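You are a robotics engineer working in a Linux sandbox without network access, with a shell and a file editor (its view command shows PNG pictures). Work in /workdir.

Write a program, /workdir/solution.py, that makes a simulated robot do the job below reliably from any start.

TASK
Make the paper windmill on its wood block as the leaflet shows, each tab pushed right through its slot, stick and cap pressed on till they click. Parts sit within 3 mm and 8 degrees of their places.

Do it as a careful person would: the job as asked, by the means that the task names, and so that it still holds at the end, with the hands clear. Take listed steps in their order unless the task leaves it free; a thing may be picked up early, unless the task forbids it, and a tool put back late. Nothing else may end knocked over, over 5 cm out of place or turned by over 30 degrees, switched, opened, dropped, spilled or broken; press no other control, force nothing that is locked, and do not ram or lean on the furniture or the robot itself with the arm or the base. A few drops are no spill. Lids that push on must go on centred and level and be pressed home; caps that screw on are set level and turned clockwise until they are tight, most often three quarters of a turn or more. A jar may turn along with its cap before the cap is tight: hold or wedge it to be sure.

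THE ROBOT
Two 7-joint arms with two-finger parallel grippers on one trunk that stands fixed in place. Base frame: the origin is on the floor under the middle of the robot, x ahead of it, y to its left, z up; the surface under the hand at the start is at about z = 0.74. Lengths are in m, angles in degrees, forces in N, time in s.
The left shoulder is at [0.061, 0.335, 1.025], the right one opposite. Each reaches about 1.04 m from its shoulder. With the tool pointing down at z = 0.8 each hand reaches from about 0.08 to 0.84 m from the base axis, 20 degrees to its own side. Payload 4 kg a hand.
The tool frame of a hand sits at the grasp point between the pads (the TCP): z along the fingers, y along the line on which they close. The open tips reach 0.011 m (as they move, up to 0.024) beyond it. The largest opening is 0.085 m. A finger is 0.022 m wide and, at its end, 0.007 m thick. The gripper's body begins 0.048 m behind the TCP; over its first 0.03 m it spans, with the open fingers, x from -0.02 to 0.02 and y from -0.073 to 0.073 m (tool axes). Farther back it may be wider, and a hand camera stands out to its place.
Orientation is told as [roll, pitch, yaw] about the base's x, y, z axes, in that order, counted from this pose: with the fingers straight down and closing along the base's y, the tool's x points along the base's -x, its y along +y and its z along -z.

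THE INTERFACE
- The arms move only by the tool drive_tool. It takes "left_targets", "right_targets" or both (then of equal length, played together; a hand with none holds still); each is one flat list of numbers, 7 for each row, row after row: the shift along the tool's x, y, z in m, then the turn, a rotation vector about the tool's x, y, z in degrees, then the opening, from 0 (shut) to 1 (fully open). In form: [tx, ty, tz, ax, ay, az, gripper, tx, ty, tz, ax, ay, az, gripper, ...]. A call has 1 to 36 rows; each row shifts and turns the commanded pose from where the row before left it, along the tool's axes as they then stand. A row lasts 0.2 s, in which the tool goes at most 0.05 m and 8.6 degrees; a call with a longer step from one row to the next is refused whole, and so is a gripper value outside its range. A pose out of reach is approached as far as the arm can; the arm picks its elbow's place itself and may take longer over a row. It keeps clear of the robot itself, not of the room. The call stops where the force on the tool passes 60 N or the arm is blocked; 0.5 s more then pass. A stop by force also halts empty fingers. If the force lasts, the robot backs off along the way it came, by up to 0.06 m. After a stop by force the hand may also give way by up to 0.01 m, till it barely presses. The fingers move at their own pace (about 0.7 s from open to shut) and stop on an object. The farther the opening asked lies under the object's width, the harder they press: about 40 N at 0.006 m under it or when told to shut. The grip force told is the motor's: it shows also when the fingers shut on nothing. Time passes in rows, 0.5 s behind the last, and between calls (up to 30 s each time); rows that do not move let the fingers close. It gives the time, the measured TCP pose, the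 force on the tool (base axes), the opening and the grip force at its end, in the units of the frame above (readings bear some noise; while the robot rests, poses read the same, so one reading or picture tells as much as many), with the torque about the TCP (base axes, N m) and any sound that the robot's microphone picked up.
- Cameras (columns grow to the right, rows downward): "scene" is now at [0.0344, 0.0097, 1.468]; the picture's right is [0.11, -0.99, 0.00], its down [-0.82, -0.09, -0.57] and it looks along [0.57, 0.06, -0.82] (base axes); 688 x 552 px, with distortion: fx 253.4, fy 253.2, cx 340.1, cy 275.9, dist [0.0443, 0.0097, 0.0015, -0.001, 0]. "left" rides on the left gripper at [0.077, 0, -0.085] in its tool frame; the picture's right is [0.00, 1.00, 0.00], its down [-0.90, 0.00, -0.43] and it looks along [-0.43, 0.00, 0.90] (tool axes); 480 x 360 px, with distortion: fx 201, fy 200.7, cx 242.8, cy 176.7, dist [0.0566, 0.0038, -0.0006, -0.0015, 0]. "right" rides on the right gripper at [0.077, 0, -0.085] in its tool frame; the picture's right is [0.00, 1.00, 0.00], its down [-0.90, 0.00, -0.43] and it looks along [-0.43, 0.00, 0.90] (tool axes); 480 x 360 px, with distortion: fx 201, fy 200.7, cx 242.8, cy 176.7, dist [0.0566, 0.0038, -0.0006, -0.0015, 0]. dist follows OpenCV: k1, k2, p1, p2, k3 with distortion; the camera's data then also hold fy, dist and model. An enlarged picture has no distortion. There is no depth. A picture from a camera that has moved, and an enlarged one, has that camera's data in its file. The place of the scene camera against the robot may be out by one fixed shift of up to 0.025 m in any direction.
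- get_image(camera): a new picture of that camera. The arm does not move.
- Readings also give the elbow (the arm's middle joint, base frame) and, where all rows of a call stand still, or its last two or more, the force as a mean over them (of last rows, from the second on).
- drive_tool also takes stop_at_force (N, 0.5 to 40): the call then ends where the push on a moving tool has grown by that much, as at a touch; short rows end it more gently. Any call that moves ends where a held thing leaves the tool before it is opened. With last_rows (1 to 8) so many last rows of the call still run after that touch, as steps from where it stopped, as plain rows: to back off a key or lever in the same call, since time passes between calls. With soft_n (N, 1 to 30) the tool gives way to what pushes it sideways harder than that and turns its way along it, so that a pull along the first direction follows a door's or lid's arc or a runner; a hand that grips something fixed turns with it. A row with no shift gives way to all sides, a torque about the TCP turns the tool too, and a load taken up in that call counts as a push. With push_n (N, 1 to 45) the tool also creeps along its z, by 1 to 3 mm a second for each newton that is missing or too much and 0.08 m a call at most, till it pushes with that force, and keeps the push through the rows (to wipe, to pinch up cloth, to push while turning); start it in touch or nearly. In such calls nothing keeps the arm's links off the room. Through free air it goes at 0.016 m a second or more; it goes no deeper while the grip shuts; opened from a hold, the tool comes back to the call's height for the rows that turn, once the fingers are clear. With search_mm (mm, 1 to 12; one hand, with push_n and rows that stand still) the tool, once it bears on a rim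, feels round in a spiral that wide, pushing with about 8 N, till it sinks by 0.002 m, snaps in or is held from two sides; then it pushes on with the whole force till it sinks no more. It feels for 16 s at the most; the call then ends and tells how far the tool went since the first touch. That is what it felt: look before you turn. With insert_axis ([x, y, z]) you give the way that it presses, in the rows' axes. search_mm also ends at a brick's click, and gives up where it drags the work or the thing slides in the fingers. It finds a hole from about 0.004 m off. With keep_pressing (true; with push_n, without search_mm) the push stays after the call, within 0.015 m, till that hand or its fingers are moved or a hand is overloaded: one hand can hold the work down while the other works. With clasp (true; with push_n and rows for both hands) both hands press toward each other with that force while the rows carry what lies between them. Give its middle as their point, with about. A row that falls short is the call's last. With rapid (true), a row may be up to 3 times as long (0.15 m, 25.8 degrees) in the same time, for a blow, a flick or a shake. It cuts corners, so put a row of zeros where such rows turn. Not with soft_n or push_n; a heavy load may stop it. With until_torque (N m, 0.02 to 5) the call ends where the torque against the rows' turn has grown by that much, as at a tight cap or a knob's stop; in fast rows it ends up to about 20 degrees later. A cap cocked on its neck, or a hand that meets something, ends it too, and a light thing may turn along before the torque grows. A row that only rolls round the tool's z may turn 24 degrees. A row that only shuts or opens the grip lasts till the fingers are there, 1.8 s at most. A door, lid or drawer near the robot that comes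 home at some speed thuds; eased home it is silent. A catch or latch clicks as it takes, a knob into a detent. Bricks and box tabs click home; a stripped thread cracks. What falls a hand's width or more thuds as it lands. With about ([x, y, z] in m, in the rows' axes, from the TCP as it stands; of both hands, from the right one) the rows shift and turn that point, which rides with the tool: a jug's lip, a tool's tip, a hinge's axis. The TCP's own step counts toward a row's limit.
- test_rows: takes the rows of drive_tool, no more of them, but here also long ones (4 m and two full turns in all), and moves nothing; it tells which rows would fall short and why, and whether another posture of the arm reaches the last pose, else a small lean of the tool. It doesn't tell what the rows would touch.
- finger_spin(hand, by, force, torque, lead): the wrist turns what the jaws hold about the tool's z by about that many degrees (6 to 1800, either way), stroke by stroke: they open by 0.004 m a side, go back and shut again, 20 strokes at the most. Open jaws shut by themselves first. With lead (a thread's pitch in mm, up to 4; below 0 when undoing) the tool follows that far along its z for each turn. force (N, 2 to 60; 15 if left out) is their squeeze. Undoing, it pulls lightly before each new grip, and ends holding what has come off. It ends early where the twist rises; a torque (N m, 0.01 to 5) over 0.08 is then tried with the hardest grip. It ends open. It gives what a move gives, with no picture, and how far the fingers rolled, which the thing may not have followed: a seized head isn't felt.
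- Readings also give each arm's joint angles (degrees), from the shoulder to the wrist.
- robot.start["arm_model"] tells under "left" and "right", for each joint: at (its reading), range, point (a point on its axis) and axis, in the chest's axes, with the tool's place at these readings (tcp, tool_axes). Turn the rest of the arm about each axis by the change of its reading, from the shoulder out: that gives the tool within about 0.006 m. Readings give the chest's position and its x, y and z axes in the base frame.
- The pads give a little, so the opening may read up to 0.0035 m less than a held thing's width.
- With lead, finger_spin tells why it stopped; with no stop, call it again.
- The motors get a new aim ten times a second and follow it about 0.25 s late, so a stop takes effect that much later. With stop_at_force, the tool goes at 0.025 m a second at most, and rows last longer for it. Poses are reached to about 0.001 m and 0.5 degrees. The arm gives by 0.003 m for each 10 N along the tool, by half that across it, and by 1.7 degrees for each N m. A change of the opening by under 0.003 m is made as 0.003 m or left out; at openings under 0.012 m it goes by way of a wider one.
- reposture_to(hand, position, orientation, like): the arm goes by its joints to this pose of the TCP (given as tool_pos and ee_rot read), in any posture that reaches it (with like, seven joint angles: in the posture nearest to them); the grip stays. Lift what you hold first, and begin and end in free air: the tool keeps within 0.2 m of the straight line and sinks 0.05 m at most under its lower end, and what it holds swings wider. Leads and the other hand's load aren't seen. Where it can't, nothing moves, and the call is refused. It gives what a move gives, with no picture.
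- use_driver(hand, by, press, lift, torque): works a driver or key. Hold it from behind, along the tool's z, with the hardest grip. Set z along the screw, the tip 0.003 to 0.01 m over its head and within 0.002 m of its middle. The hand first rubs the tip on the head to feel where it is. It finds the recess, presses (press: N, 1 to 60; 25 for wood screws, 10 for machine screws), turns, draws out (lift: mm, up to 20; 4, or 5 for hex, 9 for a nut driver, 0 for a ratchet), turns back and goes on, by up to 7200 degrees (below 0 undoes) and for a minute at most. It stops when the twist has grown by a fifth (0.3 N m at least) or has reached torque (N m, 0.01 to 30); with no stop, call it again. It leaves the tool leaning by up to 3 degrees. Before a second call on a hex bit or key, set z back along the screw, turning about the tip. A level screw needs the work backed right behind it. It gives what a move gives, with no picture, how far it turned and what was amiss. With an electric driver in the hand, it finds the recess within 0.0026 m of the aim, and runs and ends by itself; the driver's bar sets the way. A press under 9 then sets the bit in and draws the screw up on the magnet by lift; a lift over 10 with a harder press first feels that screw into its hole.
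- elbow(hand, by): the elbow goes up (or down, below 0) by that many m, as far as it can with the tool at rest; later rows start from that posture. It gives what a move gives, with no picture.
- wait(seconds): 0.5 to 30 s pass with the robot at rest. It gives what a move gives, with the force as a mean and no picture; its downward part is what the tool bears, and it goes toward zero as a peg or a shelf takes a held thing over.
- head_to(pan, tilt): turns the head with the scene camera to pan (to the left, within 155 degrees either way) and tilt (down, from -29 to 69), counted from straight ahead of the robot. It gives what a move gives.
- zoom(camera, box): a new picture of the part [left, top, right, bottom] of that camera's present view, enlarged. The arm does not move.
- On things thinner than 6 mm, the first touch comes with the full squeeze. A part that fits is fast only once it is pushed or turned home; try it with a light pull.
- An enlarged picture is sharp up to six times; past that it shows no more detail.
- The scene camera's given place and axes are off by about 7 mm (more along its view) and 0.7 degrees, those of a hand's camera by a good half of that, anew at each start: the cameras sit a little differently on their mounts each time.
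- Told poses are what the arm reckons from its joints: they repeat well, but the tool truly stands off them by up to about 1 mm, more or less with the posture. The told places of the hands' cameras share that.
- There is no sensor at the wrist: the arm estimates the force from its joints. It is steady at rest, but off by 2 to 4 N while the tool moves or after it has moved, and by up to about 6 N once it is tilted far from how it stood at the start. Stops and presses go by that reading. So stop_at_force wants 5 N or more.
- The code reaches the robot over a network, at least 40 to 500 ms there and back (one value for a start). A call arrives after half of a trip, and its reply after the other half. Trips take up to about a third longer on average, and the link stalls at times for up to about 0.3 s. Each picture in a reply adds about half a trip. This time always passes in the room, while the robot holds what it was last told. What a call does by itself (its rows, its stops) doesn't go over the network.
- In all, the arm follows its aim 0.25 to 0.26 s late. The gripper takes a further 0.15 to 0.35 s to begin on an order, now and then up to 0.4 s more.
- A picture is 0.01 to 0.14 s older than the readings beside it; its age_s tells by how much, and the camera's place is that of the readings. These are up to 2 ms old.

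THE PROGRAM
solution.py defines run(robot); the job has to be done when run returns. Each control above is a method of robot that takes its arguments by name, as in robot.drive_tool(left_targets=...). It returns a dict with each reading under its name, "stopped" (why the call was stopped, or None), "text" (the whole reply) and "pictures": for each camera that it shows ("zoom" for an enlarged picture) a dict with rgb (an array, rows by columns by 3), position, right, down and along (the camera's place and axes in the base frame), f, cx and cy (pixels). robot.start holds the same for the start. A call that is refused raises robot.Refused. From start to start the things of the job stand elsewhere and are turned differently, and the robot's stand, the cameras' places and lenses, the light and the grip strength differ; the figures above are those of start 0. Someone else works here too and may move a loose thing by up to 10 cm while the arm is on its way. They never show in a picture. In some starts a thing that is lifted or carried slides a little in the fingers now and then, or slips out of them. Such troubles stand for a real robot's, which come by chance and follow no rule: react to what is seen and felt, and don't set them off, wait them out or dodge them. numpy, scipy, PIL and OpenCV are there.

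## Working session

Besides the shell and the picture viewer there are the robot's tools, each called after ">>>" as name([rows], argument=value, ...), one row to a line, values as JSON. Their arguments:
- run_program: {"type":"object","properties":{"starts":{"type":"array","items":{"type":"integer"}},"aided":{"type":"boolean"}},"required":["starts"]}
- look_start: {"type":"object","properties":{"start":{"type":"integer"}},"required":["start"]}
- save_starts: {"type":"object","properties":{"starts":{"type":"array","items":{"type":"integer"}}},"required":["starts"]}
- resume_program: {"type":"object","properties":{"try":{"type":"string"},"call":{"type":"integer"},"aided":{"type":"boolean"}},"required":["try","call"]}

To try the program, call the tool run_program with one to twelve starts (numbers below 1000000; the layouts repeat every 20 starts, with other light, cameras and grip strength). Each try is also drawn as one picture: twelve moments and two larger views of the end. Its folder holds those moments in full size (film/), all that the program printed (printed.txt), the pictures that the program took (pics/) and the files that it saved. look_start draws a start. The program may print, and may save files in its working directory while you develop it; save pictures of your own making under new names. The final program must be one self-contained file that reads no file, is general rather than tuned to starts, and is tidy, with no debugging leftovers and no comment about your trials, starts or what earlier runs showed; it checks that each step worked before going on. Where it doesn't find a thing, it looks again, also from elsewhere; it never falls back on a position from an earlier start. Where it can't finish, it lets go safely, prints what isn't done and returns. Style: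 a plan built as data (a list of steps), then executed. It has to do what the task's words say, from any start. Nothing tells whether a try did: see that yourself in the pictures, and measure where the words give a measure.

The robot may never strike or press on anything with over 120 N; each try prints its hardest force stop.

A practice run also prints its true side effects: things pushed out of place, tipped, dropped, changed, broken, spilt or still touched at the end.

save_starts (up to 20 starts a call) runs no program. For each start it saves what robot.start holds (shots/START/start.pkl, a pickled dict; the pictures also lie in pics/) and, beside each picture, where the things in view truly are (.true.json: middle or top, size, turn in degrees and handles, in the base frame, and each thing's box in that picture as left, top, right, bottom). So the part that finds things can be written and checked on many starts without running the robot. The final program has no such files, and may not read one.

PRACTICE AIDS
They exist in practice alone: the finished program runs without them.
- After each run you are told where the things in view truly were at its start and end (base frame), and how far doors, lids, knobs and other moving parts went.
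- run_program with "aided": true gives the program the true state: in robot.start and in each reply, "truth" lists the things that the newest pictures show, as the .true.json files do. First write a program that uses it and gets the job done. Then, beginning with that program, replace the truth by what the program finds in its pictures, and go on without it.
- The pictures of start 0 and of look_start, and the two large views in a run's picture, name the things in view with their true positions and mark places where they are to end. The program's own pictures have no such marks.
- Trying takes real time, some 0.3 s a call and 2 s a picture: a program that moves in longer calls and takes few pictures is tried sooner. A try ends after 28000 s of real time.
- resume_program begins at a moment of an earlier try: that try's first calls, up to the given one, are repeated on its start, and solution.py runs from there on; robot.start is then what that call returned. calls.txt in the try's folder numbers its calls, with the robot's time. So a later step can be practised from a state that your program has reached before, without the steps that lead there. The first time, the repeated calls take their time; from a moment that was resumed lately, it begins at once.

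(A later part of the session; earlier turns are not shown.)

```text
truly, at the start (base frame, m): hub bead middle [0.422, 0.221, 0.757], turned -46.0 degrees; hub bead middle [0.485, 0.312, 0.757], turned -107.0 degrees; windmill card middle [0.475, 0.015, 0.776], turned -45.0 degrees; pinned stick middle [0.477, 0.18, 0.781], turned 0.0 degrees; pin cap middle [0.595, 0.215, 0.76], turned 158.0 degrees; windmill card fourth vane middle [0.461, -0.057, 0.776], turned to -0.0 degrees (shut 80.0, open 0.0); windmill card fourth tip middle [0.421, -0.071, 0.776], turned to -0.0 degrees (shut 149.0, open 0.0); windmill card first tip middle [0.561, -0.039, 0.776], turned to -0.0 degrees (shut 149.0, open 0.0); windmill card third vane middle [0.403, 0.029, 0.776], turned to -0.0 degrees (shut 80.0, open 0.0); windmill card first vane middle [0.547, 0.001, 0.776], turned to -0.0 degrees (shut 80.0, open 0.0); paper windmill board middle [0.475, -0.105, 0.765], turned -90.0 degrees; windmill card third tip middle [0.389, 0.069, 0.776], turned to -0.0 degrees (shut 149.0, open 0.0); windmill card second vane middle [0.489, 0.087, 0.776], turned to -0.0 degrees (shut 80.0, open 0.0); windmill card second tip middle [0.529, 0.101, 0.776], turned to -0.0 degrees (shut 149.0, open 0.0); paper windmill leaflet middle [0.801, -0.123, 0.873], turned -83.0 degrees; bamboo handle middle [0.475, -0.398, 0.791], turned -90.0 degrees
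truly, at the end (base frame, m): hub bead middle [0.474, -0.225, 0.813], turned 99.0 degrees; windmill card middle [0.475, -0.225, 0.806], turned -46.0 degrees; pinned stick middle [0.475, -0.287, 0.809], turned -90.0 degrees; pin cap middle [0.475, -0.225, 0.829], turned 45.0 degrees; windmill card second vane middle [0.48, -0.163, 0.823], turned to 80.1 degrees (shut 80.0, open 0.0); windmill card second tip middle [0.486, -0.183, 0.827], turned to 147.9 degrees (shut 149.0, open 0.0); windmill card third tip middle [0.433, -0.214, 0.827], turned to 147.2 degrees (shut 149.0, open 0.0); windmill card third vane middle [0.413, -0.22, 0.822], turned to 81.9 degrees (shut 80.0, open 0.0); windmill card first tip middle [0.518, -0.236, 0.827], turned to 148.8 degrees (shut 149.0, open 0.0); paper windmill board middle [0.475, -0.105, 0.765], turned -90.0 degrees; windmill card fourth tip middle [0.464, -0.266, 0.827], turned to 147.3 degrees (shut 149.0, open 0.0); windmill card first vane middle [0.537, -0.23, 0.823], turned to 78.1 degrees (shut 80.0, open 0.0); windmill card fourth vane middle [0.47, -0.286, 0.822], turned to 81.5 degrees (shut 80.0, open 0.0); bamboo handle middle [0.475, -0.398, 0.791], turned -90.0 degrees; paper windmill leaflet middle [0.801, -0.123, 0.873], turned -83.0 degrees
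truly, parts that move: windmill card fourth vane turns from 80 (shut) to 0 (open) degrees: -0 at the start, -0.1 to 91.2 on the way, 81.5 at the end; windmill card fourth tip turns from 149 (shut) to 0 (open) degrees: -0 at the start, -0.4 to 153.6 on the way, 147.3 at the end; windmill card first tip turns from 149 (shut) to 0 (open) degrees: -0 at the start, -0 to 153.3 on the way, 148.8 at the end; windmill card third vane turns from 80 (shut) to 0 (open) degrees: -0 at the start, -0.2 to 89.5 on the way, 81.9 at the end; windmill card first vane turns from 80 (shut) to 0 (open) degrees: -0 at the start, -0.1 to 92.9 on the way, 78.1 at the end; windmill card third tip turns from 149 (shut) to 0 (open) degrees: -0 at the start, -0 to 155.1 on the way, 147.2 at the end; windmill card second vane turns from 80 (shut) to 0 (open) degrees: -0 at the start, -0.1 to 92.4 on the way, 80.1 at the end; windmill card second tip turns from 149 (shut) to 0 (open) degrees: -0 at the start, -0 to 150.5 on the way, 147.9 at the end
   call 283 stopped in row 1 (left hand): the force on the tool passed its limit at 60 N (the readings
Trying to press tab 3 home once more: the right hand was stopped on its way: stopped in row 1 (left hand): the force on the tool passed its limit at 60 N (the readings are from after the stop); the commanded pose is now the measured one.
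FINISHED

start 39: the program ran to its end; ended at 941 s after 380 calls; force stops 1, the hardest at 60 N; side effects: none; picture: runs/036_start39/film.png
truly, at the start (base frame, m): hub bead middle [0.614, 0.177, 0.757], turned 45.0 degrees; hub bead middle [0.613, 0.354, 0.757], turned -97.0 degrees; windmill card middle [0.475, 0.065, 0.776], turned -45.0 degrees; pinned stick middle [0.477, 0.23, 0.781], turned 0.0 degrees; pin cap middle [0.598, 0.292, 0.76], turned 45.0 degrees; windmill card fourth tip middle [0.421, -0.021, 0.776], turned to -0.0 degrees (shut 149.0, open 0.0); windmill card fourth vane middle [0.461, -0.007, 0.776], turned to -0.0 degrees (shut 80.0, open 0.0); windmill card third vane middle [0.403, 0.079, 0.776], turned to -0.0 degrees (shut 80.0, open 0.0); windmill card third tip middle [0.389, 0.119, 0.776], turned to -0.0 degrees (shut 149.0, open 0.0); windmill card second tip middle [0.529, 0.151, 0.776], turned to -0.0 degrees (shut 149.0, open 0.0); paper windmill board middle [0.475, -0.055, 0.765], turned -90.0 degrees; windmill card second vane middle [0.489, 0.137, 0.776], turned to -0.0 degrees (shut 80.0, open 0.0); windmill card first vane middle [0.547, 0.051, 0.776], turned to -0.0 degrees (shut 80.0, open 0.0); windmill card first tip middle [0.561, 0.011, 0.776], turned to -0.0 degrees (shut 149.0, open 0.0)
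truly, at the end (base frame, m): hub bead middle [0.475, -0.175, 0.813], turned 134.0 degrees; windmill card middle [0.476, -0.175, 0.806], turned -46.0 degrees; pinned stick middle [0.475, -0.237, 0.809], turned -90.0 degrees; pin cap middle [0.476, -0.175, 0.83], turned -83.0 degrees; windmill card second vane middle [0.481, -0.113, 0.823], turned to 81.2 degrees (shut 80.0, open 0.0); windmill card second tip middle [0.486, -0.133, 0.827], turned to 147.5 degrees (shut 149.0, open 0.0); windmill card third tip middle [0.434, -0.164, 0.827], turned to 148.1 degrees (shut 149.0, open 0.0); windmill card third vane middle [0.414, -0.17, 0.822], turned to 80.0 degrees (shut 80.0, open 0.0); windmill card first tip middle [0.518, -0.185, 0.827], turned to 148.0 degrees (shut 149.0, open 0.0); paper windmill board middle [0.475, -0.055, 0.765], turned -90.0 degrees; windmill card fourth tip middle [0.465, -0.217, 0.827], turned to 149.1 degrees (shut 149.0, open 0.0); windmill card first vane middle [0.538, -0.18, 0.823], turned to 79.7 degrees (shut 80.0, open 0.0); windmill card fourth vane middle [0.471, -0.237, 0.822], turned to 78.8 degrees (shut 80.0, open 0.0); bamboo handle middle [0.475, -0.348, 0.791], turned -90.0 degrees; paper windmill leaflet middle [0.853, -0.152, 0.873], turned -96.0 degrees
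truly, parts that move: windmill card fourth tip turns from 149 (shut) to 0 (open) degrees: -0 at the start, -0.5 to 152.2 on the way, 149.1 at the end; windmill card fourth vane turns from 80 (shut) to 0 (open) degrees: -0 at the start, -0.2 to 91 on the way, 78.8 at the end; windmill card third vane turns from 80 (shut) to 0 (open) degrees: -0 at the start, -0.1 to 94.2 on the way, 80 at the end; windmill card third tip turns from 149 (shut) to 0 (open) degrees: -0 at the start, -0 to 151.6 on the way, 148.1 at the end; windmill card second tip turns from 149 (shut) to 0 (open) degrees: -0 at the start, -0 to 148.9 on the way, 147.5 at the end; windmill card second vane turns from 80 (shut) to 0 (open) degrees: -0 at the start, -3.5 to 96.4 on the way, 81.2 at the end; windmill card first vane turns from 80 (shut) to 0 (open) degrees: -0 at the start, -0 to 93.9 on the way, 79.7 at the end; windmill card first tip turns from 149 (shut) to 0 (open) degrees: -0 at the start, -0 to 152.8 on the way, 148 at the end
   call 152 stopped in row 1 (left hand): the force on the tool passed its limit at 60 N (the readings
Trying to fold vane 2 and push its tab through its slot: the right hand was stopped on its way: stopped in row 1 (left hand): the force on the tool passed its limit at 60 N (the readings are from after the stop); the commanded pose is now the measured one.
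Trying to put the cap on the pin: the cap was not found.
FINISHED

start 40: the program ran to its end; ended at 468 s after 226 calls; force stops 0; side effects: pw wheel is still touched; picture: runs/036_start40/film.png
truly, at the start (base frame, m): hub bead middle [0.427, 0.305, 0.757], turned -91.0 degrees; hub bead middle [0.496, 0.381, 0.757], turned -14.0 degrees; windmill card middle [0.525, 0.165, 0.776], turned -45.0 degrees; pinned stick middle [0.527, 0.33, 0.781], turned 0.0 degrees; pin cap middle [0.691, 0.388, 0.76], turned 146.0 degrees; windmill card fourth tip middle [0.471, 0.079, 0.776], turned to -0.0 degrees (shut 149.0, open 0.0); windmill card fourth vane middle [0.511, 0.093, 0.776], turned to -0.0 degrees (shut 80.0, open 0.0); windmill card second tip middle [0.579, 0.251, 0.776], turned to -0.0 degrees (shut 149.0, open 0.0); windmill card third vane middle [0.453, 0.179, 0.776], turned to -0.0 degrees (shut 80.0, open 0.0); windmill card second vane middle [0.539, 0.237, 0.776], turned to -0.0 degrees (shut 80.0, open 0.0); paper windmill board middle [0.525, 0.045, 0.765], turned -90.0 degrees; windmill card third tip middle [0.439, 0.219, 0.776], turned to -0.0 degrees (shut 149.0, open 0.0); windmill card first tip middle [0.611, 0.111, 0.776], turned to -0.0 degrees (shut 149.0, open 0.0); windmill card first vane middle [0.597, 0.151, 0.776], turned to -0.0 degrees (shut 80.0, open 0.0); bamboo handle middle [0.525, -0.248, 0.791], turned -90.0 degrees
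truly, at the end (base frame, m): hub bead middle [0.427, 0.305, 0.757], turned -91.0 degrees; hub bead middle [0.526, -0.075, 0.798], turned 58.0 degrees; windmill card middle [0.527, -0.075, 0.805], turned -158.0 degrees; pinned stick middle [0.526, -0.137, 0.809], turned -90.0 degrees; pin cap middle [0.691, 0.388, 0.76], turned 146.0 degrees; windmill card first tip middle [0.499, -0.111, 0.825], turned to 150.6 degrees (shut 149.0, open 0.0); windmill card first vane middle [0.498, -0.131, 0.82], turned to 76.7 degrees (shut 80.0, open 0.0); windmill card fourth vane middle [0.466, -0.034, 0.806], turned to -0.3 degrees (shut 80.0, open 0.0); windmill card third vane middle [0.568, -0.014, 0.806], turned to -0.2 degrees (shut 80.0, open 0.0); windmill card second vane middle [0.587, -0.115, 0.8], turned to -13.0 degrees (shut 80.0, open 0.0); windmill card fourth tip middle [0.468, 0.009, 0.807], turned to -0.1 degrees (shut 149.0, open 0.0); windmill card second tip middle [0.583, -0.153, 0.808], turned to 53.7 degrees (shut 149.0, open 0.0); windmill card third tip middle [0.611, -0.016, 0.805], turned to -0.0 degrees (shut 149.0, open 0.0); paper windmill board middle [0.525, 0.045, 0.765], turned -90.0 degrees; bamboo handle middle [0.525, -0.248, 0.791], turned -90.0 degrees; paper windmill leaflet middle [0.889, -0.054, 0.873], turned -104.0 degrees
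truly, parts that move: windmill card fourth tip turns from 149 (shut) to 0 (open) degrees: -0 at the start, -0.1 to -0 on the way, -0.1 at the end; windmill card fourth vane turns from 80 (shut) to 0 (open) degrees: -0 at the start, -0.3 to -0 on the way, -0.3 at the end; windmill card second tip turns from 149 (shut) to 0 (open) degrees: -0 at the start, -6.7 to 112.2 on the way, 53.7 at the end; windmill card third vane turns from 80 (shut) to 0 (open) degrees: -0 at the start, -0.2 to -0 on the way, -0.2 at the end; windmill card second vane turns from 80 (shut) to 0 (open) degrees: -0 at the start, -42.4 to 93.2 on the way, -13 at the end; windmill card third tip turns from 149 (shut) to 0 (open) degrees: -0 at the start, -0 to -0 on the way, -0 at the end; windmill card first tip turns from 149 (shut) to 0 (open) degrees: -0 at the start, -0 to 152.7 on the way, 150.6 at the end; windmill card first vane turns from 80 (shut) to 0 (open) degrees: -0 at the start, -0 to 90.1 on the way, 76.7 at the end
Trying to fold vane 2 and push its tab through its slot: the tab did not click into its slot.
Trying to fold vane 2 and push its tab through its slot: the tab did not click into its slot.
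Trying to fold vane 2 and push its tab through its slot: the tab did not click into its slot.
Trying to fold vane 2 and push its tab through its slot: the tab did not click into its slot.
NOT DONE fold vane 2 and push its tab through its slot

start 41: the program ran to its end; ended at 784 s after 379 calls; force stops 0; side effects: none; picture: runs/036_start41/film.png
truly, at the start (base frame, m): hub bead middle [0.514, 0.374, 0.746], turned -136.0 degrees; hub bead middle [0.455, 0.278, 0.757], turned -153.0 degrees; windmill card middle [0.475, 0.065, 0.776], turned -45.0 degrees; pinned stick middle [0.477, 0.23, 0.781], turned 0.0 degrees; pin cap middle [0.605, 0.303, 0.76], turned -122.0 degrees; windmill card fourth tip middle [0.421, -0.021, 0.776], turned to -0.0 degrees (shut 149.0, open 0.0); windmill card fourth vane middle [0.461, -0.007, 0.776], turned to -0.0 degrees (shut 80.0, open 0.0); windmill card third vane middle [0.403, 0.079, 0.776], turned to -0.0 degrees (shut 80.0, open 0.0); windmill card third tip middle [0.389, 0.119, 0.776], turned to -0.0 degrees (shut 149.0, open 0.0); paper windmill board middle [0.475, -0.055, 0.765], turned -90.0 degrees; windmill card second tip middle [0.529, 0.152, 0.776], turned to -0.0 degrees (shut 149.0, open 0.0); windmill card first vane middle [0.547, 0.051, 0.776], turned to -0.0 degrees (shut 80.0, open 0.0); windmill card first tip middle [0.561, 0.011, 0.776], turned to -0.0 degrees (shut 149.0, open 0.0); windmill card second vane middle [0.489, 0.137, 0.776], turned to -0.0 degrees (shut 80.0, open 0.0); bamboo handle middle [0.475, -0.348, 0.791], turned -90.0 degrees
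truly, at the end (base frame, m): hub bead middle [0.476, -0.174, 0.813], turned 27.0 degrees; windmill card middle [0.475, -0.174, 0.806], turned -47.0 degrees; pinned stick middle [0.476, -0.237, 0.809], turned -90.0 degrees; pin cap middle [0.476, -0.174, 0.829], turned 112.0 degrees; windmill card second vane middle [0.481, -0.113, 0.822], turned to 81.3 degrees (shut 80.0, open 0.0); windmill card second tip middle [0.486, -0.133, 0.827], turned to 147.4 degrees (shut 149.0, open 0.0); windmill card third tip middle [0.432, -0.162, 0.827], turned to 149.8 degrees (shut 149.0, open 0.0); windmill card third vane middle [0.413, -0.168, 0.822], turned to 78.5 degrees (shut 80.0, open 0.0); windmill card first tip middle [0.517, -0.185, 0.827], turned to 147.4 degrees (shut 149.0, open 0.0); paper windmill board middle [0.475, -0.055, 0.765], turned -90.0 degrees; windmill card fourth tip middle [0.463, -0.217, 0.827], turned to 149.4 degrees (shut 149.0, open 0.0); windmill card first vane middle [0.537, -0.18, 0.822], turned to 81.4 degrees (shut 80.0, open 0.0); windmill card fourth vane middle [0.469, -0.236, 0.823], turned to 79.1 degrees (shut 80.0, open 0.0); bamboo handle middle [0.475, -0.348, 0.791], turned -90.0 degrees; paper windmill leaflet middle [0.853, -0.153, 0.873], turned -79.0 degrees
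truly, parts that move: windmill card fourth tip turns from 149 (shut) to 0 (open) degrees: -0 at the start, -0.5 to 153.5 on the way, 149.4 at the end; windmill card fourth vane turns from 80 (shut) to 0 (open) degrees: -0 at the start, -0.1 to 92.2 on the way, 79.1 at the end; windmill card third vane turns from 80 (shut) to 0 (open) degrees: -0 at the start, -0.1 to 95.7 on the way, 78.5 at the end; windmill card third tip turns from 149 (shut) to 0 (open) degrees: -0 at the start, -0 to 153.4 on the way, 149.8 at the end; windmill card second tip turns from 149 (shut) to 0 (open) degrees: -0 at the start, -0 to 154.7 on the way, 147.4 at the end; windmill card first vane turns from 80 (shut) to 0 (open) degrees: -0 at the start, -0 to 92.4 on the way, 81.4 at the end; windmill card first tip turns from 149 (shut) to 0 (open) degrees: -0 at the start, -0 to 154.3 on the way, 147.4 at the end; windmill card second vane turns from 80 (shut) to 0 (open) degrees: -0 at the start, -0 to 91.2 on the way, 81.3 at the end
FINISHED

start 42: the program ran to its end; ended at 742 s after 377 calls; force stops 0; side effects: none; picture: runs/036_start42/film.png
truly, at the start (base frame, m): hub bead middle [0.635, 0.386, 0.757], turned 134.0 degrees; hub bead middle [0.579, 0.26, 0.757], turned 127.0 degrees; windmill card middle [0.475, 0.115, 0.776], turned -45.0 degrees; pinned stick middle [0.477, 0.28, 0.781], turned 0.0 degrees; pin cap middle [0.56, 0.339, 0.76], turned 87.0 degrees; windmill card fourth tip middle [0.421, 0.029, 0.776], turned to -0.0 degrees (shut 149.0, open 0.0); windmill card fourth vane middle [0.461, 0.043, 0.776], turned to -0.0 degrees (shut 80.0, open 0.0); windmill card third vane middle [0.403, 0.129, 0.776], turned to -0.0 degrees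 (shut 80.0, open 0.0); paper windmill board middle [0.475, -0.005, 0.765], turned -90.0 degrees; windmill card second vane middle [0.489, 0.187, 0.776], turned to -0.0 degrees (shut 80.0, open 0.0); windmill card second tip middle [0.529, 0.201, 0.776], turned to -0.0 degrees (shut 149.0, open 0.0); windmill card third tip middle [0.389, 0.169, 0.776], turned to -0.0 degrees (shut 149.0, open 0.0); windmill card first tip middle [0.561, 0.061, 0.776], turned to -0.0 degrees (shut 149.0, open 0.0); windmill card first vane middle [0.547, 0.101, 0.776], turned to -0.0 degrees (shut 80.0, open 0.0); bamboo handle middle [0.475, -0.298, 0.791], turned -90.0 degrees
truly, at the end (base frame, m): hub bead middle [0.474, -0.125, 0.813], turned 32.0 degrees; windmill card middle [0.474, -0.125, 0.806], turned -46.0 degrees; pinned stick middle [0.475, -0.187, 0.809], turned -90.0 degrees; pin cap middle [0.475, -0.125, 0.83], turned -54.0 degrees; windmill card second vane middle [0.478, -0.063, 0.822], turned to 82.1 degrees (shut 80.0, open 0.0); windmill card second tip middle [0.484, -0.083, 0.826], turned to 147.1 degrees (shut 149.0, open 0.0); windmill card third tip middle [0.433, -0.115, 0.827], turned to 146.5 degrees (shut 149.0, open 0.0); windmill card third vane middle [0.413, -0.12, 0.823], turned to 83.7 degrees (shut 80.0, open 0.0); windmill card first tip middle [0.515, -0.134, 0.827], turned to 146.6 degrees (shut 149.0, open 0.0); paper windmill board middle [0.475, -0.005, 0.765], turned -90.0 degrees; windmill card fourth tip middle [0.465, -0.165, 0.827], turned to 146.4 degrees (shut 149.0, open 0.0); windmill card first vane middle [0.535, -0.129, 0.822], turned to 83.5 degrees (shut 80.0, open 0.0); windmill card fourth vane middle [0.47, -0.186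, 0.823], turned to 83.8 degrees (shut 80.0, open 0.0); bamboo handle middle [0.475, -0.298, 0.791], turned -90.0 degrees; paper windmill leaflet middle [0.853, -0.068, 0.873], turned -88.0 degrees
truly, parts that move: windmill card fourth tip turns from 149 (shut) to 0 (open) degrees: -0 at the start, -0.4 to 152.3 on the way, 146.4 at the end; windmill card fourth vane turns from 80 (shut) to 0 (open) degrees: -0 at the start, -0 to 90.5 on the way, 83.8 at the end; windmill card third vane turns from 80 (shut) to 0 (open) degrees: -0 at the start, -0.1 to 94 on the way, 83.7 at the end; windmill card second vane turns from 80 (shut) to 0 (open) degrees: -0 at the start, -0 to 88.5 on the way, 82.1 at the end; windmill card second tip turns from 149 (shut) to 0 (open) degrees: -0 at the start, -0 to 152.9 on the way, 147.1 at the end; windmill card third tip turns from 149 (shut) to 0 (open) degrees: -0 at the start, -0 to 152.7 on the way, 146.5 at the end; windmill card first tip turns from 149 (shut) to 0 (open) degrees: -0 at the start, -0 to 153.6 on the way, 146.6 at the end; windmill card first vane turns from 80 (shut) to 0 (open) degrees: -0 at the start, -0 to 92.9 on the way, 83.5 at the end
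FINISHED

start 43: the program ran to its end; ended at 825 s after 368 calls; force stops 0; side effects: none; picture: runs/036_start43/film.png
truly, at the start (base frame, m): hub bead middle [0.641, 0.412, 0.757], turned 18.0 degrees; hub bead middle [0.532, 0.241, 0.757], turned -145.0 degrees; windmill card middle [0.525, 0.115, 0.776], turned -45.0 degrees; pinned stick middle [0.527, 0.28, 0.781], turned 0.0 degrees; pin cap middle [0.644, 0.316, 0.76], turned 110.0 degrees; windmill card fourth tip middle [0.471, 0.029, 0.776], turned to -0.0 degrees (shut 149.0, open 0.0); windmill card fourth vane middle [0.511, 0.043, 0.776], turned to -0.0 degrees (shut 80.0, open 0.0); paper windmill board middle [0.525, -0.005, 0.765], turned -90.0 degrees; windmill card second vane middle [0.539, 0.187, 0.776], turned to -0.0 degrees (shut 80.0, open 0.0); windmill card second tip middle [0.579, 0.202, 0.776], turned to -0.0 degrees (shut 149.0, open 0.0); windmill card third tip middle [0.439, 0.169, 0.776], turned to -0.0 degrees (shut 149.0, open 0.0); windmill card third vane middle [0.453, 0.129, 0.776], turned to -0.0 degrees (shut 80.0, open 0.0); windmill card first tip middle [0.611, 0.061, 0.776], turned to -0.0 degrees (shut 149.0, open 0.0); windmill card first vane middle [0.597, 0.101, 0.776], turned to -0.0 degrees (shut 80.0, open 0.0); bamboo handle middle [0.525, -0.298, 0.791], turned -90.0 degrees
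truly, at the end (base frame, m): hub bead middle [0.525, -0.125, 0.813], turned -102.0 degrees; windmill card middle [0.525, -0.124, 0.806], turned -47.0 degrees; pinned stick middle [0.525, -0.187, 0.809], turned -90.0 degrees; pin cap middle [0.525, -0.125, 0.829], turned 46.0 degrees; windmill card second vane middle [0.531, -0.062, 0.823], turned to 79.0 degrees (shut 80.0, open 0.0); windmill card second tip middle [0.537, -0.082, 0.827], turned to 148.6 degrees (shut 149.0, open 0.0); windmill card third tip middle [0.482, -0.112, 0.826], turned to 149.7 degrees (shut 149.0, open 0.0); windmill card third vane middle [0.463, -0.117, 0.822], turned to 78.6 degrees (shut 80.0, open 0.0); paper windmill board middle [0.525, -0.005, 0.765], turned -90.0 degrees; windmill card first tip middle [0.567, -0.136, 0.827], turned to 149.1 degrees (shut 149.0, open 0.0); windmill card fourth tip middle [0.512, -0.166, 0.827], turned to 149.6 degrees (shut 149.0, open 0.0); windmill card first vane middle [0.587, -0.131, 0.823], turned to 78.2 degrees (shut 80.0, open 0.0); windmill card fourth vane middle [0.518, -0.186, 0.822], turned to 79.0 degrees (shut 80.0, open 0.0); bamboo handle middle [0.525, -0.298, 0.791], turned -90.0 degrees; paper windmill leaflet middle [0.885, -0.106, 0.873], turned -78.0 degrees
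truly, parts that move: windmill card fourth tip turns from 149 (shut) to 0 (open) degrees: -0 at the start, -0.3 to 154.7 on the way, 149.6 at the end; windmill card fourth vane turns from 80 (shut) to 0 (open) degrees: -0 at the start, -0 to 93 on the way, 79 at the end; windmill card second vane turns from 80 (shut) to 0 (open) degrees: -0 at the start, -0.1 to 90.6 on the way, 79 at the end; windmill card second tip turns from 149 (shut) to 0 (open) degrees: -0 at the start, -0 to 153.6 on the way, 148.6 at the end; windmill card third tip turns from 149 (shut) to 0 (open) degrees: -0 at the start, -0 to 153.8 on the way, 149.7 at the end; windmill card third vane turns from 80 (shut) to 0 (open) degrees: -0 at the start, -0.1 to 95.4 on the way, 78.6 at the end; windmill card first tip turns from 149 (shut) to 0 (open) degrees: -0 at the start, -0 to 154.5 on the way, 149.1 at the end; windmill card first vane turns from 80 (shut) to 0 (open) degrees: -0 at the start, -0.1 to 90.9 on the way, 78.2 at the end
FINISHED
```

```bash
cd /workdir; awk '/saved s11/,0' runs/036_start40/notes.txt | cut -c1-150 | head -70
```

```text
#141 == saved s11 t 281.1
#143 clamp [ 0.69  0.31 -1.61] [ 0.6  0.3 11. ] 8.0
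#144 wheel [-0.41  0.47 -0.28  0.67 -0.24] 0.61
#144 to turn -90.06
#150 wheel [ -0.98   0.82   1.23   0.44 -43.34] 0.65
#150 to turn -1.69
#152 clamp [-0.18 -1.51 -1.07] [ 0.1  0.9 21.1] 8.0
#153 wheel [ 0.91 -1.28  1.38 -0.43 -0.21] 0.66
#155 A 6.7 112.2 tilt 1 F 1.9 clicks 2
#158 B 93.2 -6.7 tilt 2 F 0.9 clicks 2
#159 C- 47.2 3.9 tilt 1 F 1.3 clicks 2
#160 C 56.8 2.6 tilt 4 F 2.2 clicks 2
#161 ((66, 155, 22) 71.4 5.2 tilt 7 F 5.9 clicks 2
#162 ((69, 153.5, 2 74.7 3.9 tilt 7 F 8.9 clicks 2
#163 ((72, 152.5, 1 78.1 2.7 tilt 7 F 10.7 clicks 2
#164 ((75, 152, 16) 79.5 3.1 tilt 7 F 14.3 clicks 2
#165 ((78, 151.5, 1 81.2 2.6 tilt 7 F 17.8 clicks 2
#166 ((80, 152, 14) 82.3 2.7 tilt 7 F 21.8 clicks 2
#167 Trying to fold vane 2 and push its tab through its slot: the tab did not click into its slot.
#170 clamp [-0.11 -0.63 -1.41] [-0.2 -1.8 10.5] 8.0
#172 wheel [-0.62  1.33  0.94  0.47  0.1 ] 0.64
#172 to turn -1.57
#174 clamp [-0.26 -1.11 -1.15] [ 0.8 -2.4 21.7] 8.0
#176 wheel [ 0.07 -0.37  1.75  0.19 -0.16] 0.62
#178 B -13.2 70.2 tilt 2 F 1.1 clicks 2
#179 C- -13.1 63.9 tilt 2 F 1.8 clicks 2
#180 C -13.0 63.9 tilt 2 F 1.0 clicks 2
#181 ((66, 155, 22) -13.0 63.9 tilt 2 F 1.5 clicks 2
#182 ((69, 153.5, 2 -13.0 63.9 tilt 2 F 1.6 clicks 2
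#183 ((72, 152.5, 1 -13.0 63.9 tilt 2 F 2.4 clicks 2
#184 ((75, 152, 16) -13.0 63.9 tilt 2 F 1.6 clicks 2
#185 ((78, 151.5, 1 -13.0 63.9 tilt 2 F 0.9 clicks 2
#186 ((80, 152, 14) -13.0 63.9 tilt 2 F 1.5 clicks 2
#187 Trying to fold vane 2 and push its tab through its slot: the tab did not click into its slot.
#190 clamp [-0.54  0.17 -1.43] [ 1.  -4.1  9.6] 8.0
#192 wheel [-0.64  1.22  0.23  0.13  1.41] 0.66
#192 to turn -2.81
#194 clamp [ 0.19 -0.06 -1.29] [-1.2 -2.2 20.7] 8.0
#195 wheel [ 1.63 -0.84  1.42  0.02 -0.51] 0.66
#197 B -13.2 55.3 tilt 1 F 1.7 clicks 2
#198 C- -13.1 55.3 tilt 1 F 2.3 clicks 2
#199 C -13.1 55.3 tilt 1 F 0.4 clicks 2
#200 ((66, 155, 22) -13.1 55.3 tilt 1 F 1.6 clicks 2
#201 ((69, 153.5, 2 -13.1 55.3 tilt 1 F 1.2 clicks 2
#202 ((72, 152.5, 1 -13.1 55.3 tilt 1 F 1.5 clicks 2
#203 ((75, 152, 16) -13.1 55.3 tilt 1 F 1.9 clicks 2
#204 ((78, 151.5, 1 -13.0 55.3 tilt 1 F 1.5 clicks 2
#205 ((80, 152, 14) -13.0 55.3 tilt 1 F 2.6 clicks 2
#206 Trying to fold vane 2 and push its tab through its slot: the tab did not click into its slot.
#209 clamp [-0.08  0.48 -1.69] [-0.1 -1.8 10.6] 8.0
#211 wheel [-0.77  0.92 -0.16  0.33  0.53] 0.67
#211 to turn -2.83
#213 clamp [-0.04 -0.   -1.32] [-0.9 -2.  21.6] 8.0
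#214 wheel [ 0.33 -1.07  1.38 -0.   -0.3 ] 0.68
#216 B -13.1 53.6 tilt 1 F 1.3 clicks 2
#217 C- -13.1 53.6 tilt 1 F 1.7 clicks 2
#218 C -13.0 53.6 tilt 1 F 0.7 clicks 2
#219 ((66, 155, 22) -13.0 53.6 tilt 1 F 1.5 clicks 2
#220 ((69, 153.5, 2 -13.0 53.6 tilt 1 F 0.7 clicks 2
#221 ((72, 152.5, 1 -13.0 53.6 tilt 1 F 1.5 clicks 2
#222 ((75, 152, 16) -13.0 53.6 tilt 1 F 0.9 clicks 2
#223 ((78, 151.5, 1 -13.0 53.6 tilt 1 F 1.5 clicks 2
#224 ((80, 152, 14) -13.0 53.6 tilt 1 F 0.6 clicks 2
#225 Trying to fold vane 2 and push its tab through its slot: the tab did not click into its slot.
#226 NOT DONE fold vane 2 and push its tab through its slot
```

```bash
cd /workdir; awk '/saved s11/,/saved s12/' runs/036_start34/notes.txt | cut -c1-150 | head -50; echo; awk '/saved s11/,/saved s12/' runs/036_start39/notes.txt | cut -c1-150 | head -50
```

```text
#139 == saved s11 t 255.4
#141 clamp [-1.05 -0.17 -0.98] [ 2.  -0.8 10. ] 8.4
#142 wheel [-3.56  1.93 -0.72 -1.05  0.17] 0.64
#142 to turn -91.6
#148 wheel [  0.78   0.81   0.09   0.27 -45.72] 0.61
#148 to turn -0.08
#150 clamp [ 0.3 -1.9 -1.2] [-1.5  2.9 21.7] 8.4
#152 wheel [ 3.56 -2.53  0.46 -0.26 -0.04] 0.66
#154 A 7.9 114.8 tilt 1 F 1.7 clicks 2
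#157 B 92.2 56.4 tilt 1 F 3.2 clicks 2
#158 C- 44.2 56.3 tilt 0 F 1.1 clicks 2
#159 C 54.0 140.1 tilt 0 F 2.2 clicks 2
#160 ((66, 155, 22) 66.1 150.5 tilt 0 F 3.0 clicks 2
#161 ((69, 153.5, 2 67.0 149.9 tilt 0 F 2.5 clicks 2
#162 ((72, 152.5, 1 70.8 148.7 tilt 0 F 2.3 clicks 2
#163 ((75, 152, 16) 73.4 149.2 tilt 0 F 1.5 clicks 2
#164 ((78, 151.5, 1 74.2 148.4 tilt 1 F 1.7 clicks 2
#165 ((80, 152, 14) 74.3 148.6 tilt 1 F 2.7 clicks 2
#166 Trying to fold vane 2 and push its tab through its slot: the tab did not click into its slot.
#169 clamp [-1.04  0.57 -0.88] [ 0.3 -2.1  9.7] 8.4
#171 wheel [-1.72  2.39 -0.63 -0.23  0.15] 0.53
#171 to turn -0.19
#173 clamp [ 0.61 -0.93 -1.26] [-2.4  2.1 21.9] 8.8
#175 wheel [ 1.72 -1.61  0.44 -0.26  0.01] 0.59
#177 B 88.7 84.5 tilt 1 F 1.8 clicks 2
#178 C- 42.8 83.0 tilt 0 F 1.0 clicks 2
#179 C 52.7 136.8 tilt 0 F 1.4 clicks 2
#180 ((66, 155, 22) 67.6 153.9 tilt 0 F 2.8 clicks 2
#181 ((69, 153.5, 2 68.9 153.1 tilt 1 F 2.0 clicks 2
#182 ((72, 152.5, 1 70.4 152.6 tilt 2 F 3.3 clicks 2
#183 ((75, 152, 16) 72.2 152.6 tilt 2 F 3.4 clicks 3
#187 seat 43.5 78.0 151.5 tilt 2 F 11.5 clicks 3
#187    at [47.12 23.29 33.72] [8.8  0.17 7.4 ] [-2.9  2.3 22.3]
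#190 wheel [-0.31 -0.02 -0.09 -0.1   1.13] 0.59
#190 seen 77.0 78.0 151.4 tilt 0 F 1.7 clicks 3
#190 == saved s12 t 361.5

#128 == saved s11 t 296.1
#130 clamp [ 0.36  0.01 -1.28] [0.4 0.5 9.9] 8.8
#131 wheel [-0.94  0.01 -0.19 -0.33 -0.22] 0.65
#131 to turn -89.96
#137 wheel [ -0.57   2.12   0.45   0.01 -44.12] 0.61
#137 to turn -0.86
#139 clamp [-0.23 -1.87 -1.8 ] [-0.9  1.2 21.8] 8.8
#141 wheel [ 0.76 -1.38  0.81 -0.07  0.15] 0.65
#143 A 8.4 112.7 tilt 0 F 3.3 clicks 2
#146 B 96.4 57.0 tilt 1 F 4.3 clicks 2
#147 C- 47.7 57.0 tilt 1 F 4.0 clicks 2
#148 C 55.4 135.5 tilt 1 F 3.3 clicks 2
#149 ((66, 155, 22) 61.2 135.1 tilt 5 F 16.4 clicks 2
#150 ((69, 153.5, 2 81.4 148.9 tilt 5 F 6.1 clicks 3
#152    call 152 stopped in row 1 (left hand): the force on the tool passed its limit at 60 N (the readings
#152 Trying to fold vane 2 and push its tab through its slot: the right hand was stopped on its way: stopped in row 1 (left hand): the force on the to
#155 clamp [ 1.39 -0.82 -1.13] [-0.9  0.   9.9] 8.8
#157 wheel [0.98 0.9  0.7  0.1  1.64] 0.54
#157 to turn -2.64
#159 clamp [ 0.49 -1.36 -1.57] [-1.   1.5 21.3] 8.8
#160 wheel [-0.51 -0.72  0.63 -0.49  0.2 ] 0.58
#163 seat 46.0 81.2 148.7 tilt 1 F 1.6 clicks 3
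#163    at [47.26 21.47 33.51] [1.49 0.46 0.1 ] [-0.6  2.5 21.6]
#166 wheel [ 0.21 -0.13  0.82 -0.57  0.17] 0.58
#166 seen 81.0 81.2 148.7 tilt 1 F 2.3 clicks 3
#166 == saved s12 t 396.4
```

```bash
cd /workdir; grep -E '^15[3-9] |^160 ' runs/036_start40/log.txt | cut -c1-200; echo; grep -E '^(14[5-9]|15[0-3]) ' runs/036_start39/log.txt | cut -c1-220; echo; grep -E '^(27[6-9]|28[0-5]) ' runs/036_start38/log.txt | cut -c1-220; grep -E '^#(27[0-9]|28[0-9]) ' runs/036_start38/notes.txt | cut -c1-140; ls runs/036_start40/film runs/036_start40/v | tr '\n' ' '
```

```text
154 s12 313.4 r 6 [ 586.3 -186.4  824.9] [-34.9, -0.2, -158.8] w 0.06 F [-1.1, -2.0, -0.8] J [ 10  56  24  74 -50  81  50] E [ 406 -276 1259] 
155 s12 317.9 r 19 [ 557.3 -114.1  874.9] [-34.7, -0.2, -158.3] w 0.06 F [1.5, -0.3, 1.2] J [ 18  48  24  79 -50  79  43] E [ 363 -238 1301] 
156 s12 320.9 r 11 [ 577.6 -136.9  825.4] [-35.2, 0.3, -158.5] w 0.0396 F [-0.5, 0.2, 0.9] J [ 14  55  22  76 -52  77  47] E [ 396 -254 1267] 
157 s12 322.2 r 2 [ 575.5 -131.6  822.4] [-34.8, 0.0, -158.8] w 0.0404 F [3.3, -2.9, 0.6] J [ 15  55  23  77 -52  77  47] E [ 394 -246 1266] 
158 s12 326.3 r 13 [560.4 -92.7 861. ] [-34.9, -0.1, -158.2] w 0.0604 F [-0.8, -0.2, 0.4] J [ 19  50  22  78 -51  77  42] E [ 369 -229 1292] 
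159 s12 329.8 r 14 [ 582.9 -178.5  859.7] [-35.4, 0.1, -158.6] w 0.06 F [0.0, -1.3, -0.1] J [ 11  53  24  74 -50  83  48] E [ 391 -274 1278] 
160 s12 334.7 r 18 [ 564.3 -131.8  845. ] [-33.1, 0.1, -158.6] w 0.016 F [0.0, -1.6, 1.5] J [ 16  51  23  79 -50  76  46] E [ 376 -243 1289] 

145 s12 344.9 r 2 [ 522.4 -231.5  824.1] [-34.3, 0.1, -159.1] w 0.0408 F [2.3, -1.8, -3.0] J [  3  48  17  89 -44  72  56] E [ 376 -320 1303] 
146 s12 348.5 r 13 [ 507.1 -191.3  861.6] [-35.1, 0.1, -159.0] w 0.0598 F [0.4, 3.0, -3.0] J [  6  43  16  92 -44  72  52] E [ 349 -303 1330] 
147 s12 352.5 r 14 [ 529.5 -278.3  859.9] [-35.3, 0.0, -158.9] w 0.0595 F [0.8, 2.9, -2.7] J [ -2  47  18  84 -40  80  56] E [ 369 -348 1310] 
148 s12 357.8 r 18 [ 511.1 -230.2  845.6] [-32.8, -0.2, -159.0] w 0.0156 F [-0.6, 3.2, -0.4] J [  4  45  18  91 -42  72  55] E [ 357 -313 1323] 
149 s12 360.4 r 8 [ 509.6 -224.4  845.3] [-22.1, 0.4, -159.3] w 0.018 F [1.6, -10.6, 12.4] J [ 13  40  21  96 -38  62  49] E [ 326 -276 1346] 
150 s12 362.6 r 6 [ 503.4 -211.5  832.6] [-19.7, -0.2, -158.6] w 0.0173 F [1.5, -4.9, 3.3] J [ 16  40  21  98 -38  59  47] E [ 324 -260 1345]  heard: click
151 s12 366.5 r 8 [ 510.3 -231.2  877. ] [-20.1, -0.3, -158.5] w 0.0337 F [0.0, 1.3, -3.0] J [ 14  37  22  94 -34  66  45] E [ 309 -274 1360] 
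152 s12 367.6 r 6 [ 509.9 -230.8  876.6] [-20.1, -0.3, -158.5] w 0.0255 F [-0.4, 1.7, -3.2] J [ 14  37  22  94 -34  66  45] E [ 309 -274 1360] stopped in row 1 (left hand): the force on the tool passed its limit at 60 N 
153 s12 369.2 r 2 [ 510.2 -231.   904.8] [-20.1, -0.3, -158.5] w 0.0 F [-0.1, 2.2, -1.6] J [ 14  35  23  92 -33  70  43] E [ 295 -276 1370] 

277 s17 663.9 l 3 [ 472.3 -216.4  831.1] [0.1, -39.7, -70.1] w 0.008 F [0.8, -1.0, 7.8] J [ 38  47 -12  95 -75   8 -81] E [ 305  143 1311] 
278 s17 666.5 l 8 [ 473.3 -217.   830.3] [0.3, -40.5, -70.3] w 0.008 F [-1.2, 3.1, 22.3] J [ 35  48 -18  95 -77   4 -77] E [ 320  156 1306] 
280 s17 669.6 r 4 [ 525.4 -301.7  886.4] [-45.0, 0.2, -160.8] w 0.0 F [-1.6, -1.3, 0.4] J [ -3  52  29  80 -50  96  64] E [ 391 -352 1284] 
281 s17 671.5 r 4 [ 521.8 -292.7  862.4] [-45.0, -0.2, -160.8] w 0.0 F [-1.2, -0.7, 0.6] J [ -2  53  29  82 -51  93  65] E [ 398 -349 1275] 
282 s17 674.8 r 12 [ 518.3 -280.6  859. ] [-44.7, 0.1, -161.0] w 0.0 F [1.2, -7.0, 7.1] J [ -1  52  28  84 -51  90  65] E [ 395 -342 1279] 
283 s17 675.8 r 6 [ 518.1 -279.2  858.4] [-44.9, 0.0, -160.9] w 0.0 F [-1.2, -0.6, 0.9] J [ -1  52  28  84 -51  91  65] E [ 395 -342 1279] stopped in row 1 (left hand): the force on the tool passed its limit at 60 N (the
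284 s17 677.1 r 2 [ 518.  -279.2  898.6] [-44.7, 0.1, -161.0] w 0.0 F [-1.3, 0.2, -0.8] J [ -1  49  28  83 -50  94  62] E [ 377 -341 1301] 
285 s17 679.0 l 3 [ 475.1 -221.9  832.9] [-0.1, -29.8, -70.0] w 0.008 F [-0.3, 0.5, -1.2] J [  62   49   24   85  -59   33 -113] E [ 215   51 1299] 
#270 wheel [-2.06  1.55 -1.15 -0.03 -0.22] 0.54
#270 to turn -90.26
#276 wheel [ -0.08  -0.    -2.15   0.31 -45.39] 0.47
#276 to turn 0.24
#278 clamp [ 0.34 -0.21 -2.18] [-1.2  3.1 22.3] 8.0
#279 wheel [ 1.43 -1.21 -0.49  0.17 -0.73] 0.51
#282 seat 43.5 79.6 150.3 tilt 1 F 10.0 clicks 5
#282    at [48.1  22.28 34.77] [ 7.01 -1.15  7.1 ] [-2.1  4.1 22.4]
#283    call 283 stopped in row 1 (left hand): the force on the tool passed its limit at 60 N (the readings
#283 Trying to press tab 3 home once more: the right hand was stopped on its way: stopped in row 1 (left hand): the force on the tool passed
#286 clamp [ 1.64 -0.64 -1.74] [-2.4  4.2 10.9] 8.0
#288 wheel [ 1.57 -1.   -0.55  0.55  1.73] 0.47
#288 to turn -0.76
runs/036_start40/film: 00_0s.png 01_31s.png 02_56s.png 03_73s.png 04_103s.png 05_132s.png 06_166s.png 07_212s.png 08_266s.png 09_318s.png 10_393s.png 11_468s.png  runs/036_start40/v: 002_s0.pkl 004_s0.pkl 006_s0.pkl 008_s0.pkl 010_s0.pkl 012_s0.pkl 014_s1.pkl 016_s1.pkl 018_s1.pkl 024_s1.pkl 038_s3.pkl 042_s5.pkl 045_s5.pkl 054_s5.pkl 060_s5.pkl 063_s7.pkl 065_s7.pkl 076_s7.pkl 078_s7.pkl 081_s7.pkl 089_s9.pkl 094_s10.pkl 096_s10.pkl 098_s10.pkl 100_s10.pkl 101_s10.pkl 106_s11.pkl 112_s11.pkl 115_s11.pkl 135_s11.pkl 141_s11.pkl 144_s12.pkl 150_s12.pkl 153_s12.pkl 172_s12.pkl 176_s12.pkl 192_s12.pkl 195_s12.pkl 211_s12.pkl 214_s12.pkl 
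```

```bash
cd /workdir; for s in 32 33 34 35 36 37 38 39 40 41 42 43; do echo -n "$s: "; grep -E '^#[0-9]+ (A|B|C-) ' runs/036_start$s/notes.txt | awk '{printf "%s %s/%s  ", $2,$3,$4}'; echo; done
```

```text
32: A 7.3/114.7  B 95.4/56.4  C- 45.9/56.3  A 8.7/112.5  B 90.6/56.0  C- 43.3/56.0  A 8.1/113.4  B 90.6/55.8  C- 43.5/55.7  A 8.0/112.5  B 89.0/55.3  C- 42.6/55.3  
33: A 7.2/114.6  B 90.2/58.7  C- 43.2/58.7  A 7.7/113.9  B 89.9/56.2  C- 42.8/56.2  A 6.6/114.4  B 90.9/56.2  C- 43.5/56.2  A 6.5/114.4  B 90.3/57.4  C- 43.2/57.4  
34: A 8.2/113.8  B 92.9/55.7  C- 44.4/55.7  A 7.9/114.8  B 92.2/56.4  C- 44.2/56.3  B 88.7/84.5  C- 42.8/83.0  A 8.9/112.5  B 90.9/55.2  C- 43.1/55.1  A 7.5/114.4  B 90.5/56.4  C- 42.9/56.4  
35: A 6.8/113.0  B 90.2/56.3  C- 43.8/56.3  A 7.8/113.6  B 91.6/56.8  C- 44.9/56.7  A 6.6/114.6  B 93.8/57.1  C- 45.4/57.1  A 7.6/114.1  B 93.4/57.2  C- 45.5/57.2  
36: A 8.9/115.4  B 93.6/57.1  C- 45.2/56.9  A 8.2/116.0  B 97.9/57.7  C- 47.7/57.7  A 9.3/117.2  B 87.8/43.8  C- 41.9/46.9  A 9.9/115.5  B 87.6/54.0  C- 42.1/55.2  
37: A 7.0/115.5  B 94.2/57.5  C- 46.0/57.5  A 8.4/114.3  B 92.9/55.4  C- 45.7/55.1  A 8.0/116.1  B 97.7/57.7  C- 47.0/56.9  A 8.9/115.5  B 93.3/58.0  C- 45.3/58.0  
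38: A 6.7/113.6  B 92.9/56.8  C- 45.8/56.8  A 8.4/113.5  B 92.4/57.3  C- 45.4/57.3  A 8.0/115.2  B 89.5/57.5  C- 43.6/57.5  A 9.1/114.2  B 91.2/57.5  C- 44.3/57.5  
39: A 8.0/113.4  B 93.9/57.1  C- 46.3/57.1  A 8.4/112.7  B 96.4/57.0  C- 47.7/57.0  A 8.3/113.6  B 94.2/57.9  C- 46.7/57.9  A 7.4/113.4  B 91.0/57.9  C- 45.1/57.9  
40: A 5.9/113.9  B 90.1/56.4  C- 43.8/56.4  A 6.7/112.2  B 93.2/-6.7  C- 47.2/3.9  B -13.2/70.2  C- -13.1/63.9  B -13.2/55.3  C- -13.1/55.3  B -13.1/53.6  C- -13.1/53.6  
41: A 11.9/113.2  B 92.4/55.6  C- 44.2/55.6  A 7.6/115.5  B 91.2/57.5  C- 43.9/57.5  A 9.0/115.5  B 95.7/57.0  C- 46.2/57.0  A 10.3/115.2  B 92.2/57.2  C- 44.7/57.2  
42: A 8.4/114.7  B 92.9/56.9  C- 44.2/56.9  A 8.6/113.0  B 88.5/55.8  C- 42.4/55.8  A 7.1/115.0  B 94.0/56.5  C- 44.6/56.5  A 8.1/113.9  B 90.5/56.2  C- 43.3/56.2  
43: A 9.5/115.3  B 90.9/57.5  C- 44.2/57.5  A 9.8/116.9  B 90.6/58.5  C- 44.2/58.5  A 8.9/116.3  B 95.4/58.0  C- 46.6/58.0  A 8.3/116.6  B 93.0/58.5  C- 45.8/58.5  
```

```bash
cd /workdir; for s in 32 33 34 35 36 37 38 39 40 41 42 43; do echo -n "$s: "; grep -E '^[0-9]+ s1[1-8] [0-9.]+ l 8 ' runs/036_start$s/log.txt | grep -E '\-(39|40|41)\.[0-9], -(69|70|71)' | sed -E 's/.*J \[([^]]*)\].*/\1/' | awk '{printf "%s/%s/%s  ", $3,$5,$6}'; echo; done; grep -E '^(13[89]|15[2-9]) ' runs/036_start39/log.txt | grep ' l ' | cut -c1-160; sed -n '152p' runs/036_start39/calls.txt | cut -c1-400
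```

```text
32: -48/109/20  -39/112/14  -39/114/13  -40/114/14  -9/55/-9  -7/61/-9  1/66/-14  -6/65/-10  
33: -15/-58/17  -15/-60/17  -13/-61/18  -13/-63/18  -12/-64/18  -12/-65/18  -11/-65/19  -10/-66/19  
34: 5/-119/21  4/-119/20  8/-117/22  9/-118/23  4/-119/20  5/-119/21  6/-118/21  5/-118/20  9/-117/23  
35: 6/-110/17  -26/-41/-6  -28/-49/-7  -30/-55/-8  -36/-61/-11  -27/-42/-6  -28/-47/-6  -31/-53/-8  
36: 4/-65/19  4/-65/20  5/-64/21  4/-65/20  5/-65/21  4/-66/20  4/-66/20  5/-65/21  
37: -15/-85/14  -24/-77/7  -23/-76/8  -21/-78/10  -22/-75/8  -24/-77/7  -19/-80/10  -20/-76/10  
38: -7/-96/11  -6/-100/12  -9/-90/10  -21/-48/2  -23/-53/1  -23/-58/1  -22/-64/1  -18/-77/4  -7/-94/11  -22/-71/2  
39: -35/-65/-5  -38/-68/-8  -39/-68/-8  -40/-72/-9  -39/-68/-8  -35/-64/-6  -37/-66/-6  -41/-72/-10  -45/-77/-13  
40: -21/-89/12  -32/-73/4  -28/-77/8  -30/-78/7  -31/-77/6  
41: -36/-69/-6  -38/-70/-7  -35/-66/-5  -40/-71/-8  -36/-66/-6  -40/-72/-8  -36/-67/-6  -39/-71/-8  
42: -48/-65/-12  6/-106/26  -4/-108/19  -46/-64/-11  -45/-59/-10  -43/-61/-9  -43/-59/-9  -45/-60/-10  
43: -30/-55/4  -29/-60/4  -27/-64/6  -26/-69/7  -26/-70/6  -22/-77/10  -23/-75/8  -19/-77/11  
138 s12 326.5 l 3 [ 471.4 -169.4  831.8] [-0.1, -40.0, -69.8] w 0.0088 F [0.5, -2.3, 7.9] J [ 20  50 -34 102 -71  -5 -74] E [ 360  225 1301] 
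139 s12 329.1 l 8 [ 472.1 -170.4  830.8] [0.0, -40.7, -69.9] w 0.0088 F [-0.9, 1.2, 21.8] J [ 18  51 -38 102 -68  -8 -74] E [ 372  235 1291] 
154 s12 371.1 l 3 [ 474.2 -173.4  833.3] [-0.1, -29.8, -70.2] w 0.0088 F [0.0, -0.2, 1.7] J [  53   44   13   93  -55   26 -108] E [ 243  100 1326] 
155 s12 373.7 l 8 [ 475.4 -173.8  832.5] [0.1, -30.2, -70.3] w 0.0088 F [-0.9, 0.0, 9.9] J [  52   44   13   93  -56   26 -107] E [ 245  101 1325] 
158 s12 380.1 l 3 [ 472.8 -169.4  831.7] [0.3, -40.2, -69.9] w 0.0088 F [1.8, -1.4, 8.3] J [ 20  50 -36 102 -70  -6 -74] E [ 364  229 1298] 
159 s12 382.7 l 8 [ 472.7 -169.9  831. ] [0.4, -40.8, -70.1] w 0.0088 F [-1.0, 1.5, 21.3] J [ 18  52 -39 102 -68  -8 -75] E [ 374  238 1290] 
152 367.6 s drive_tool
```

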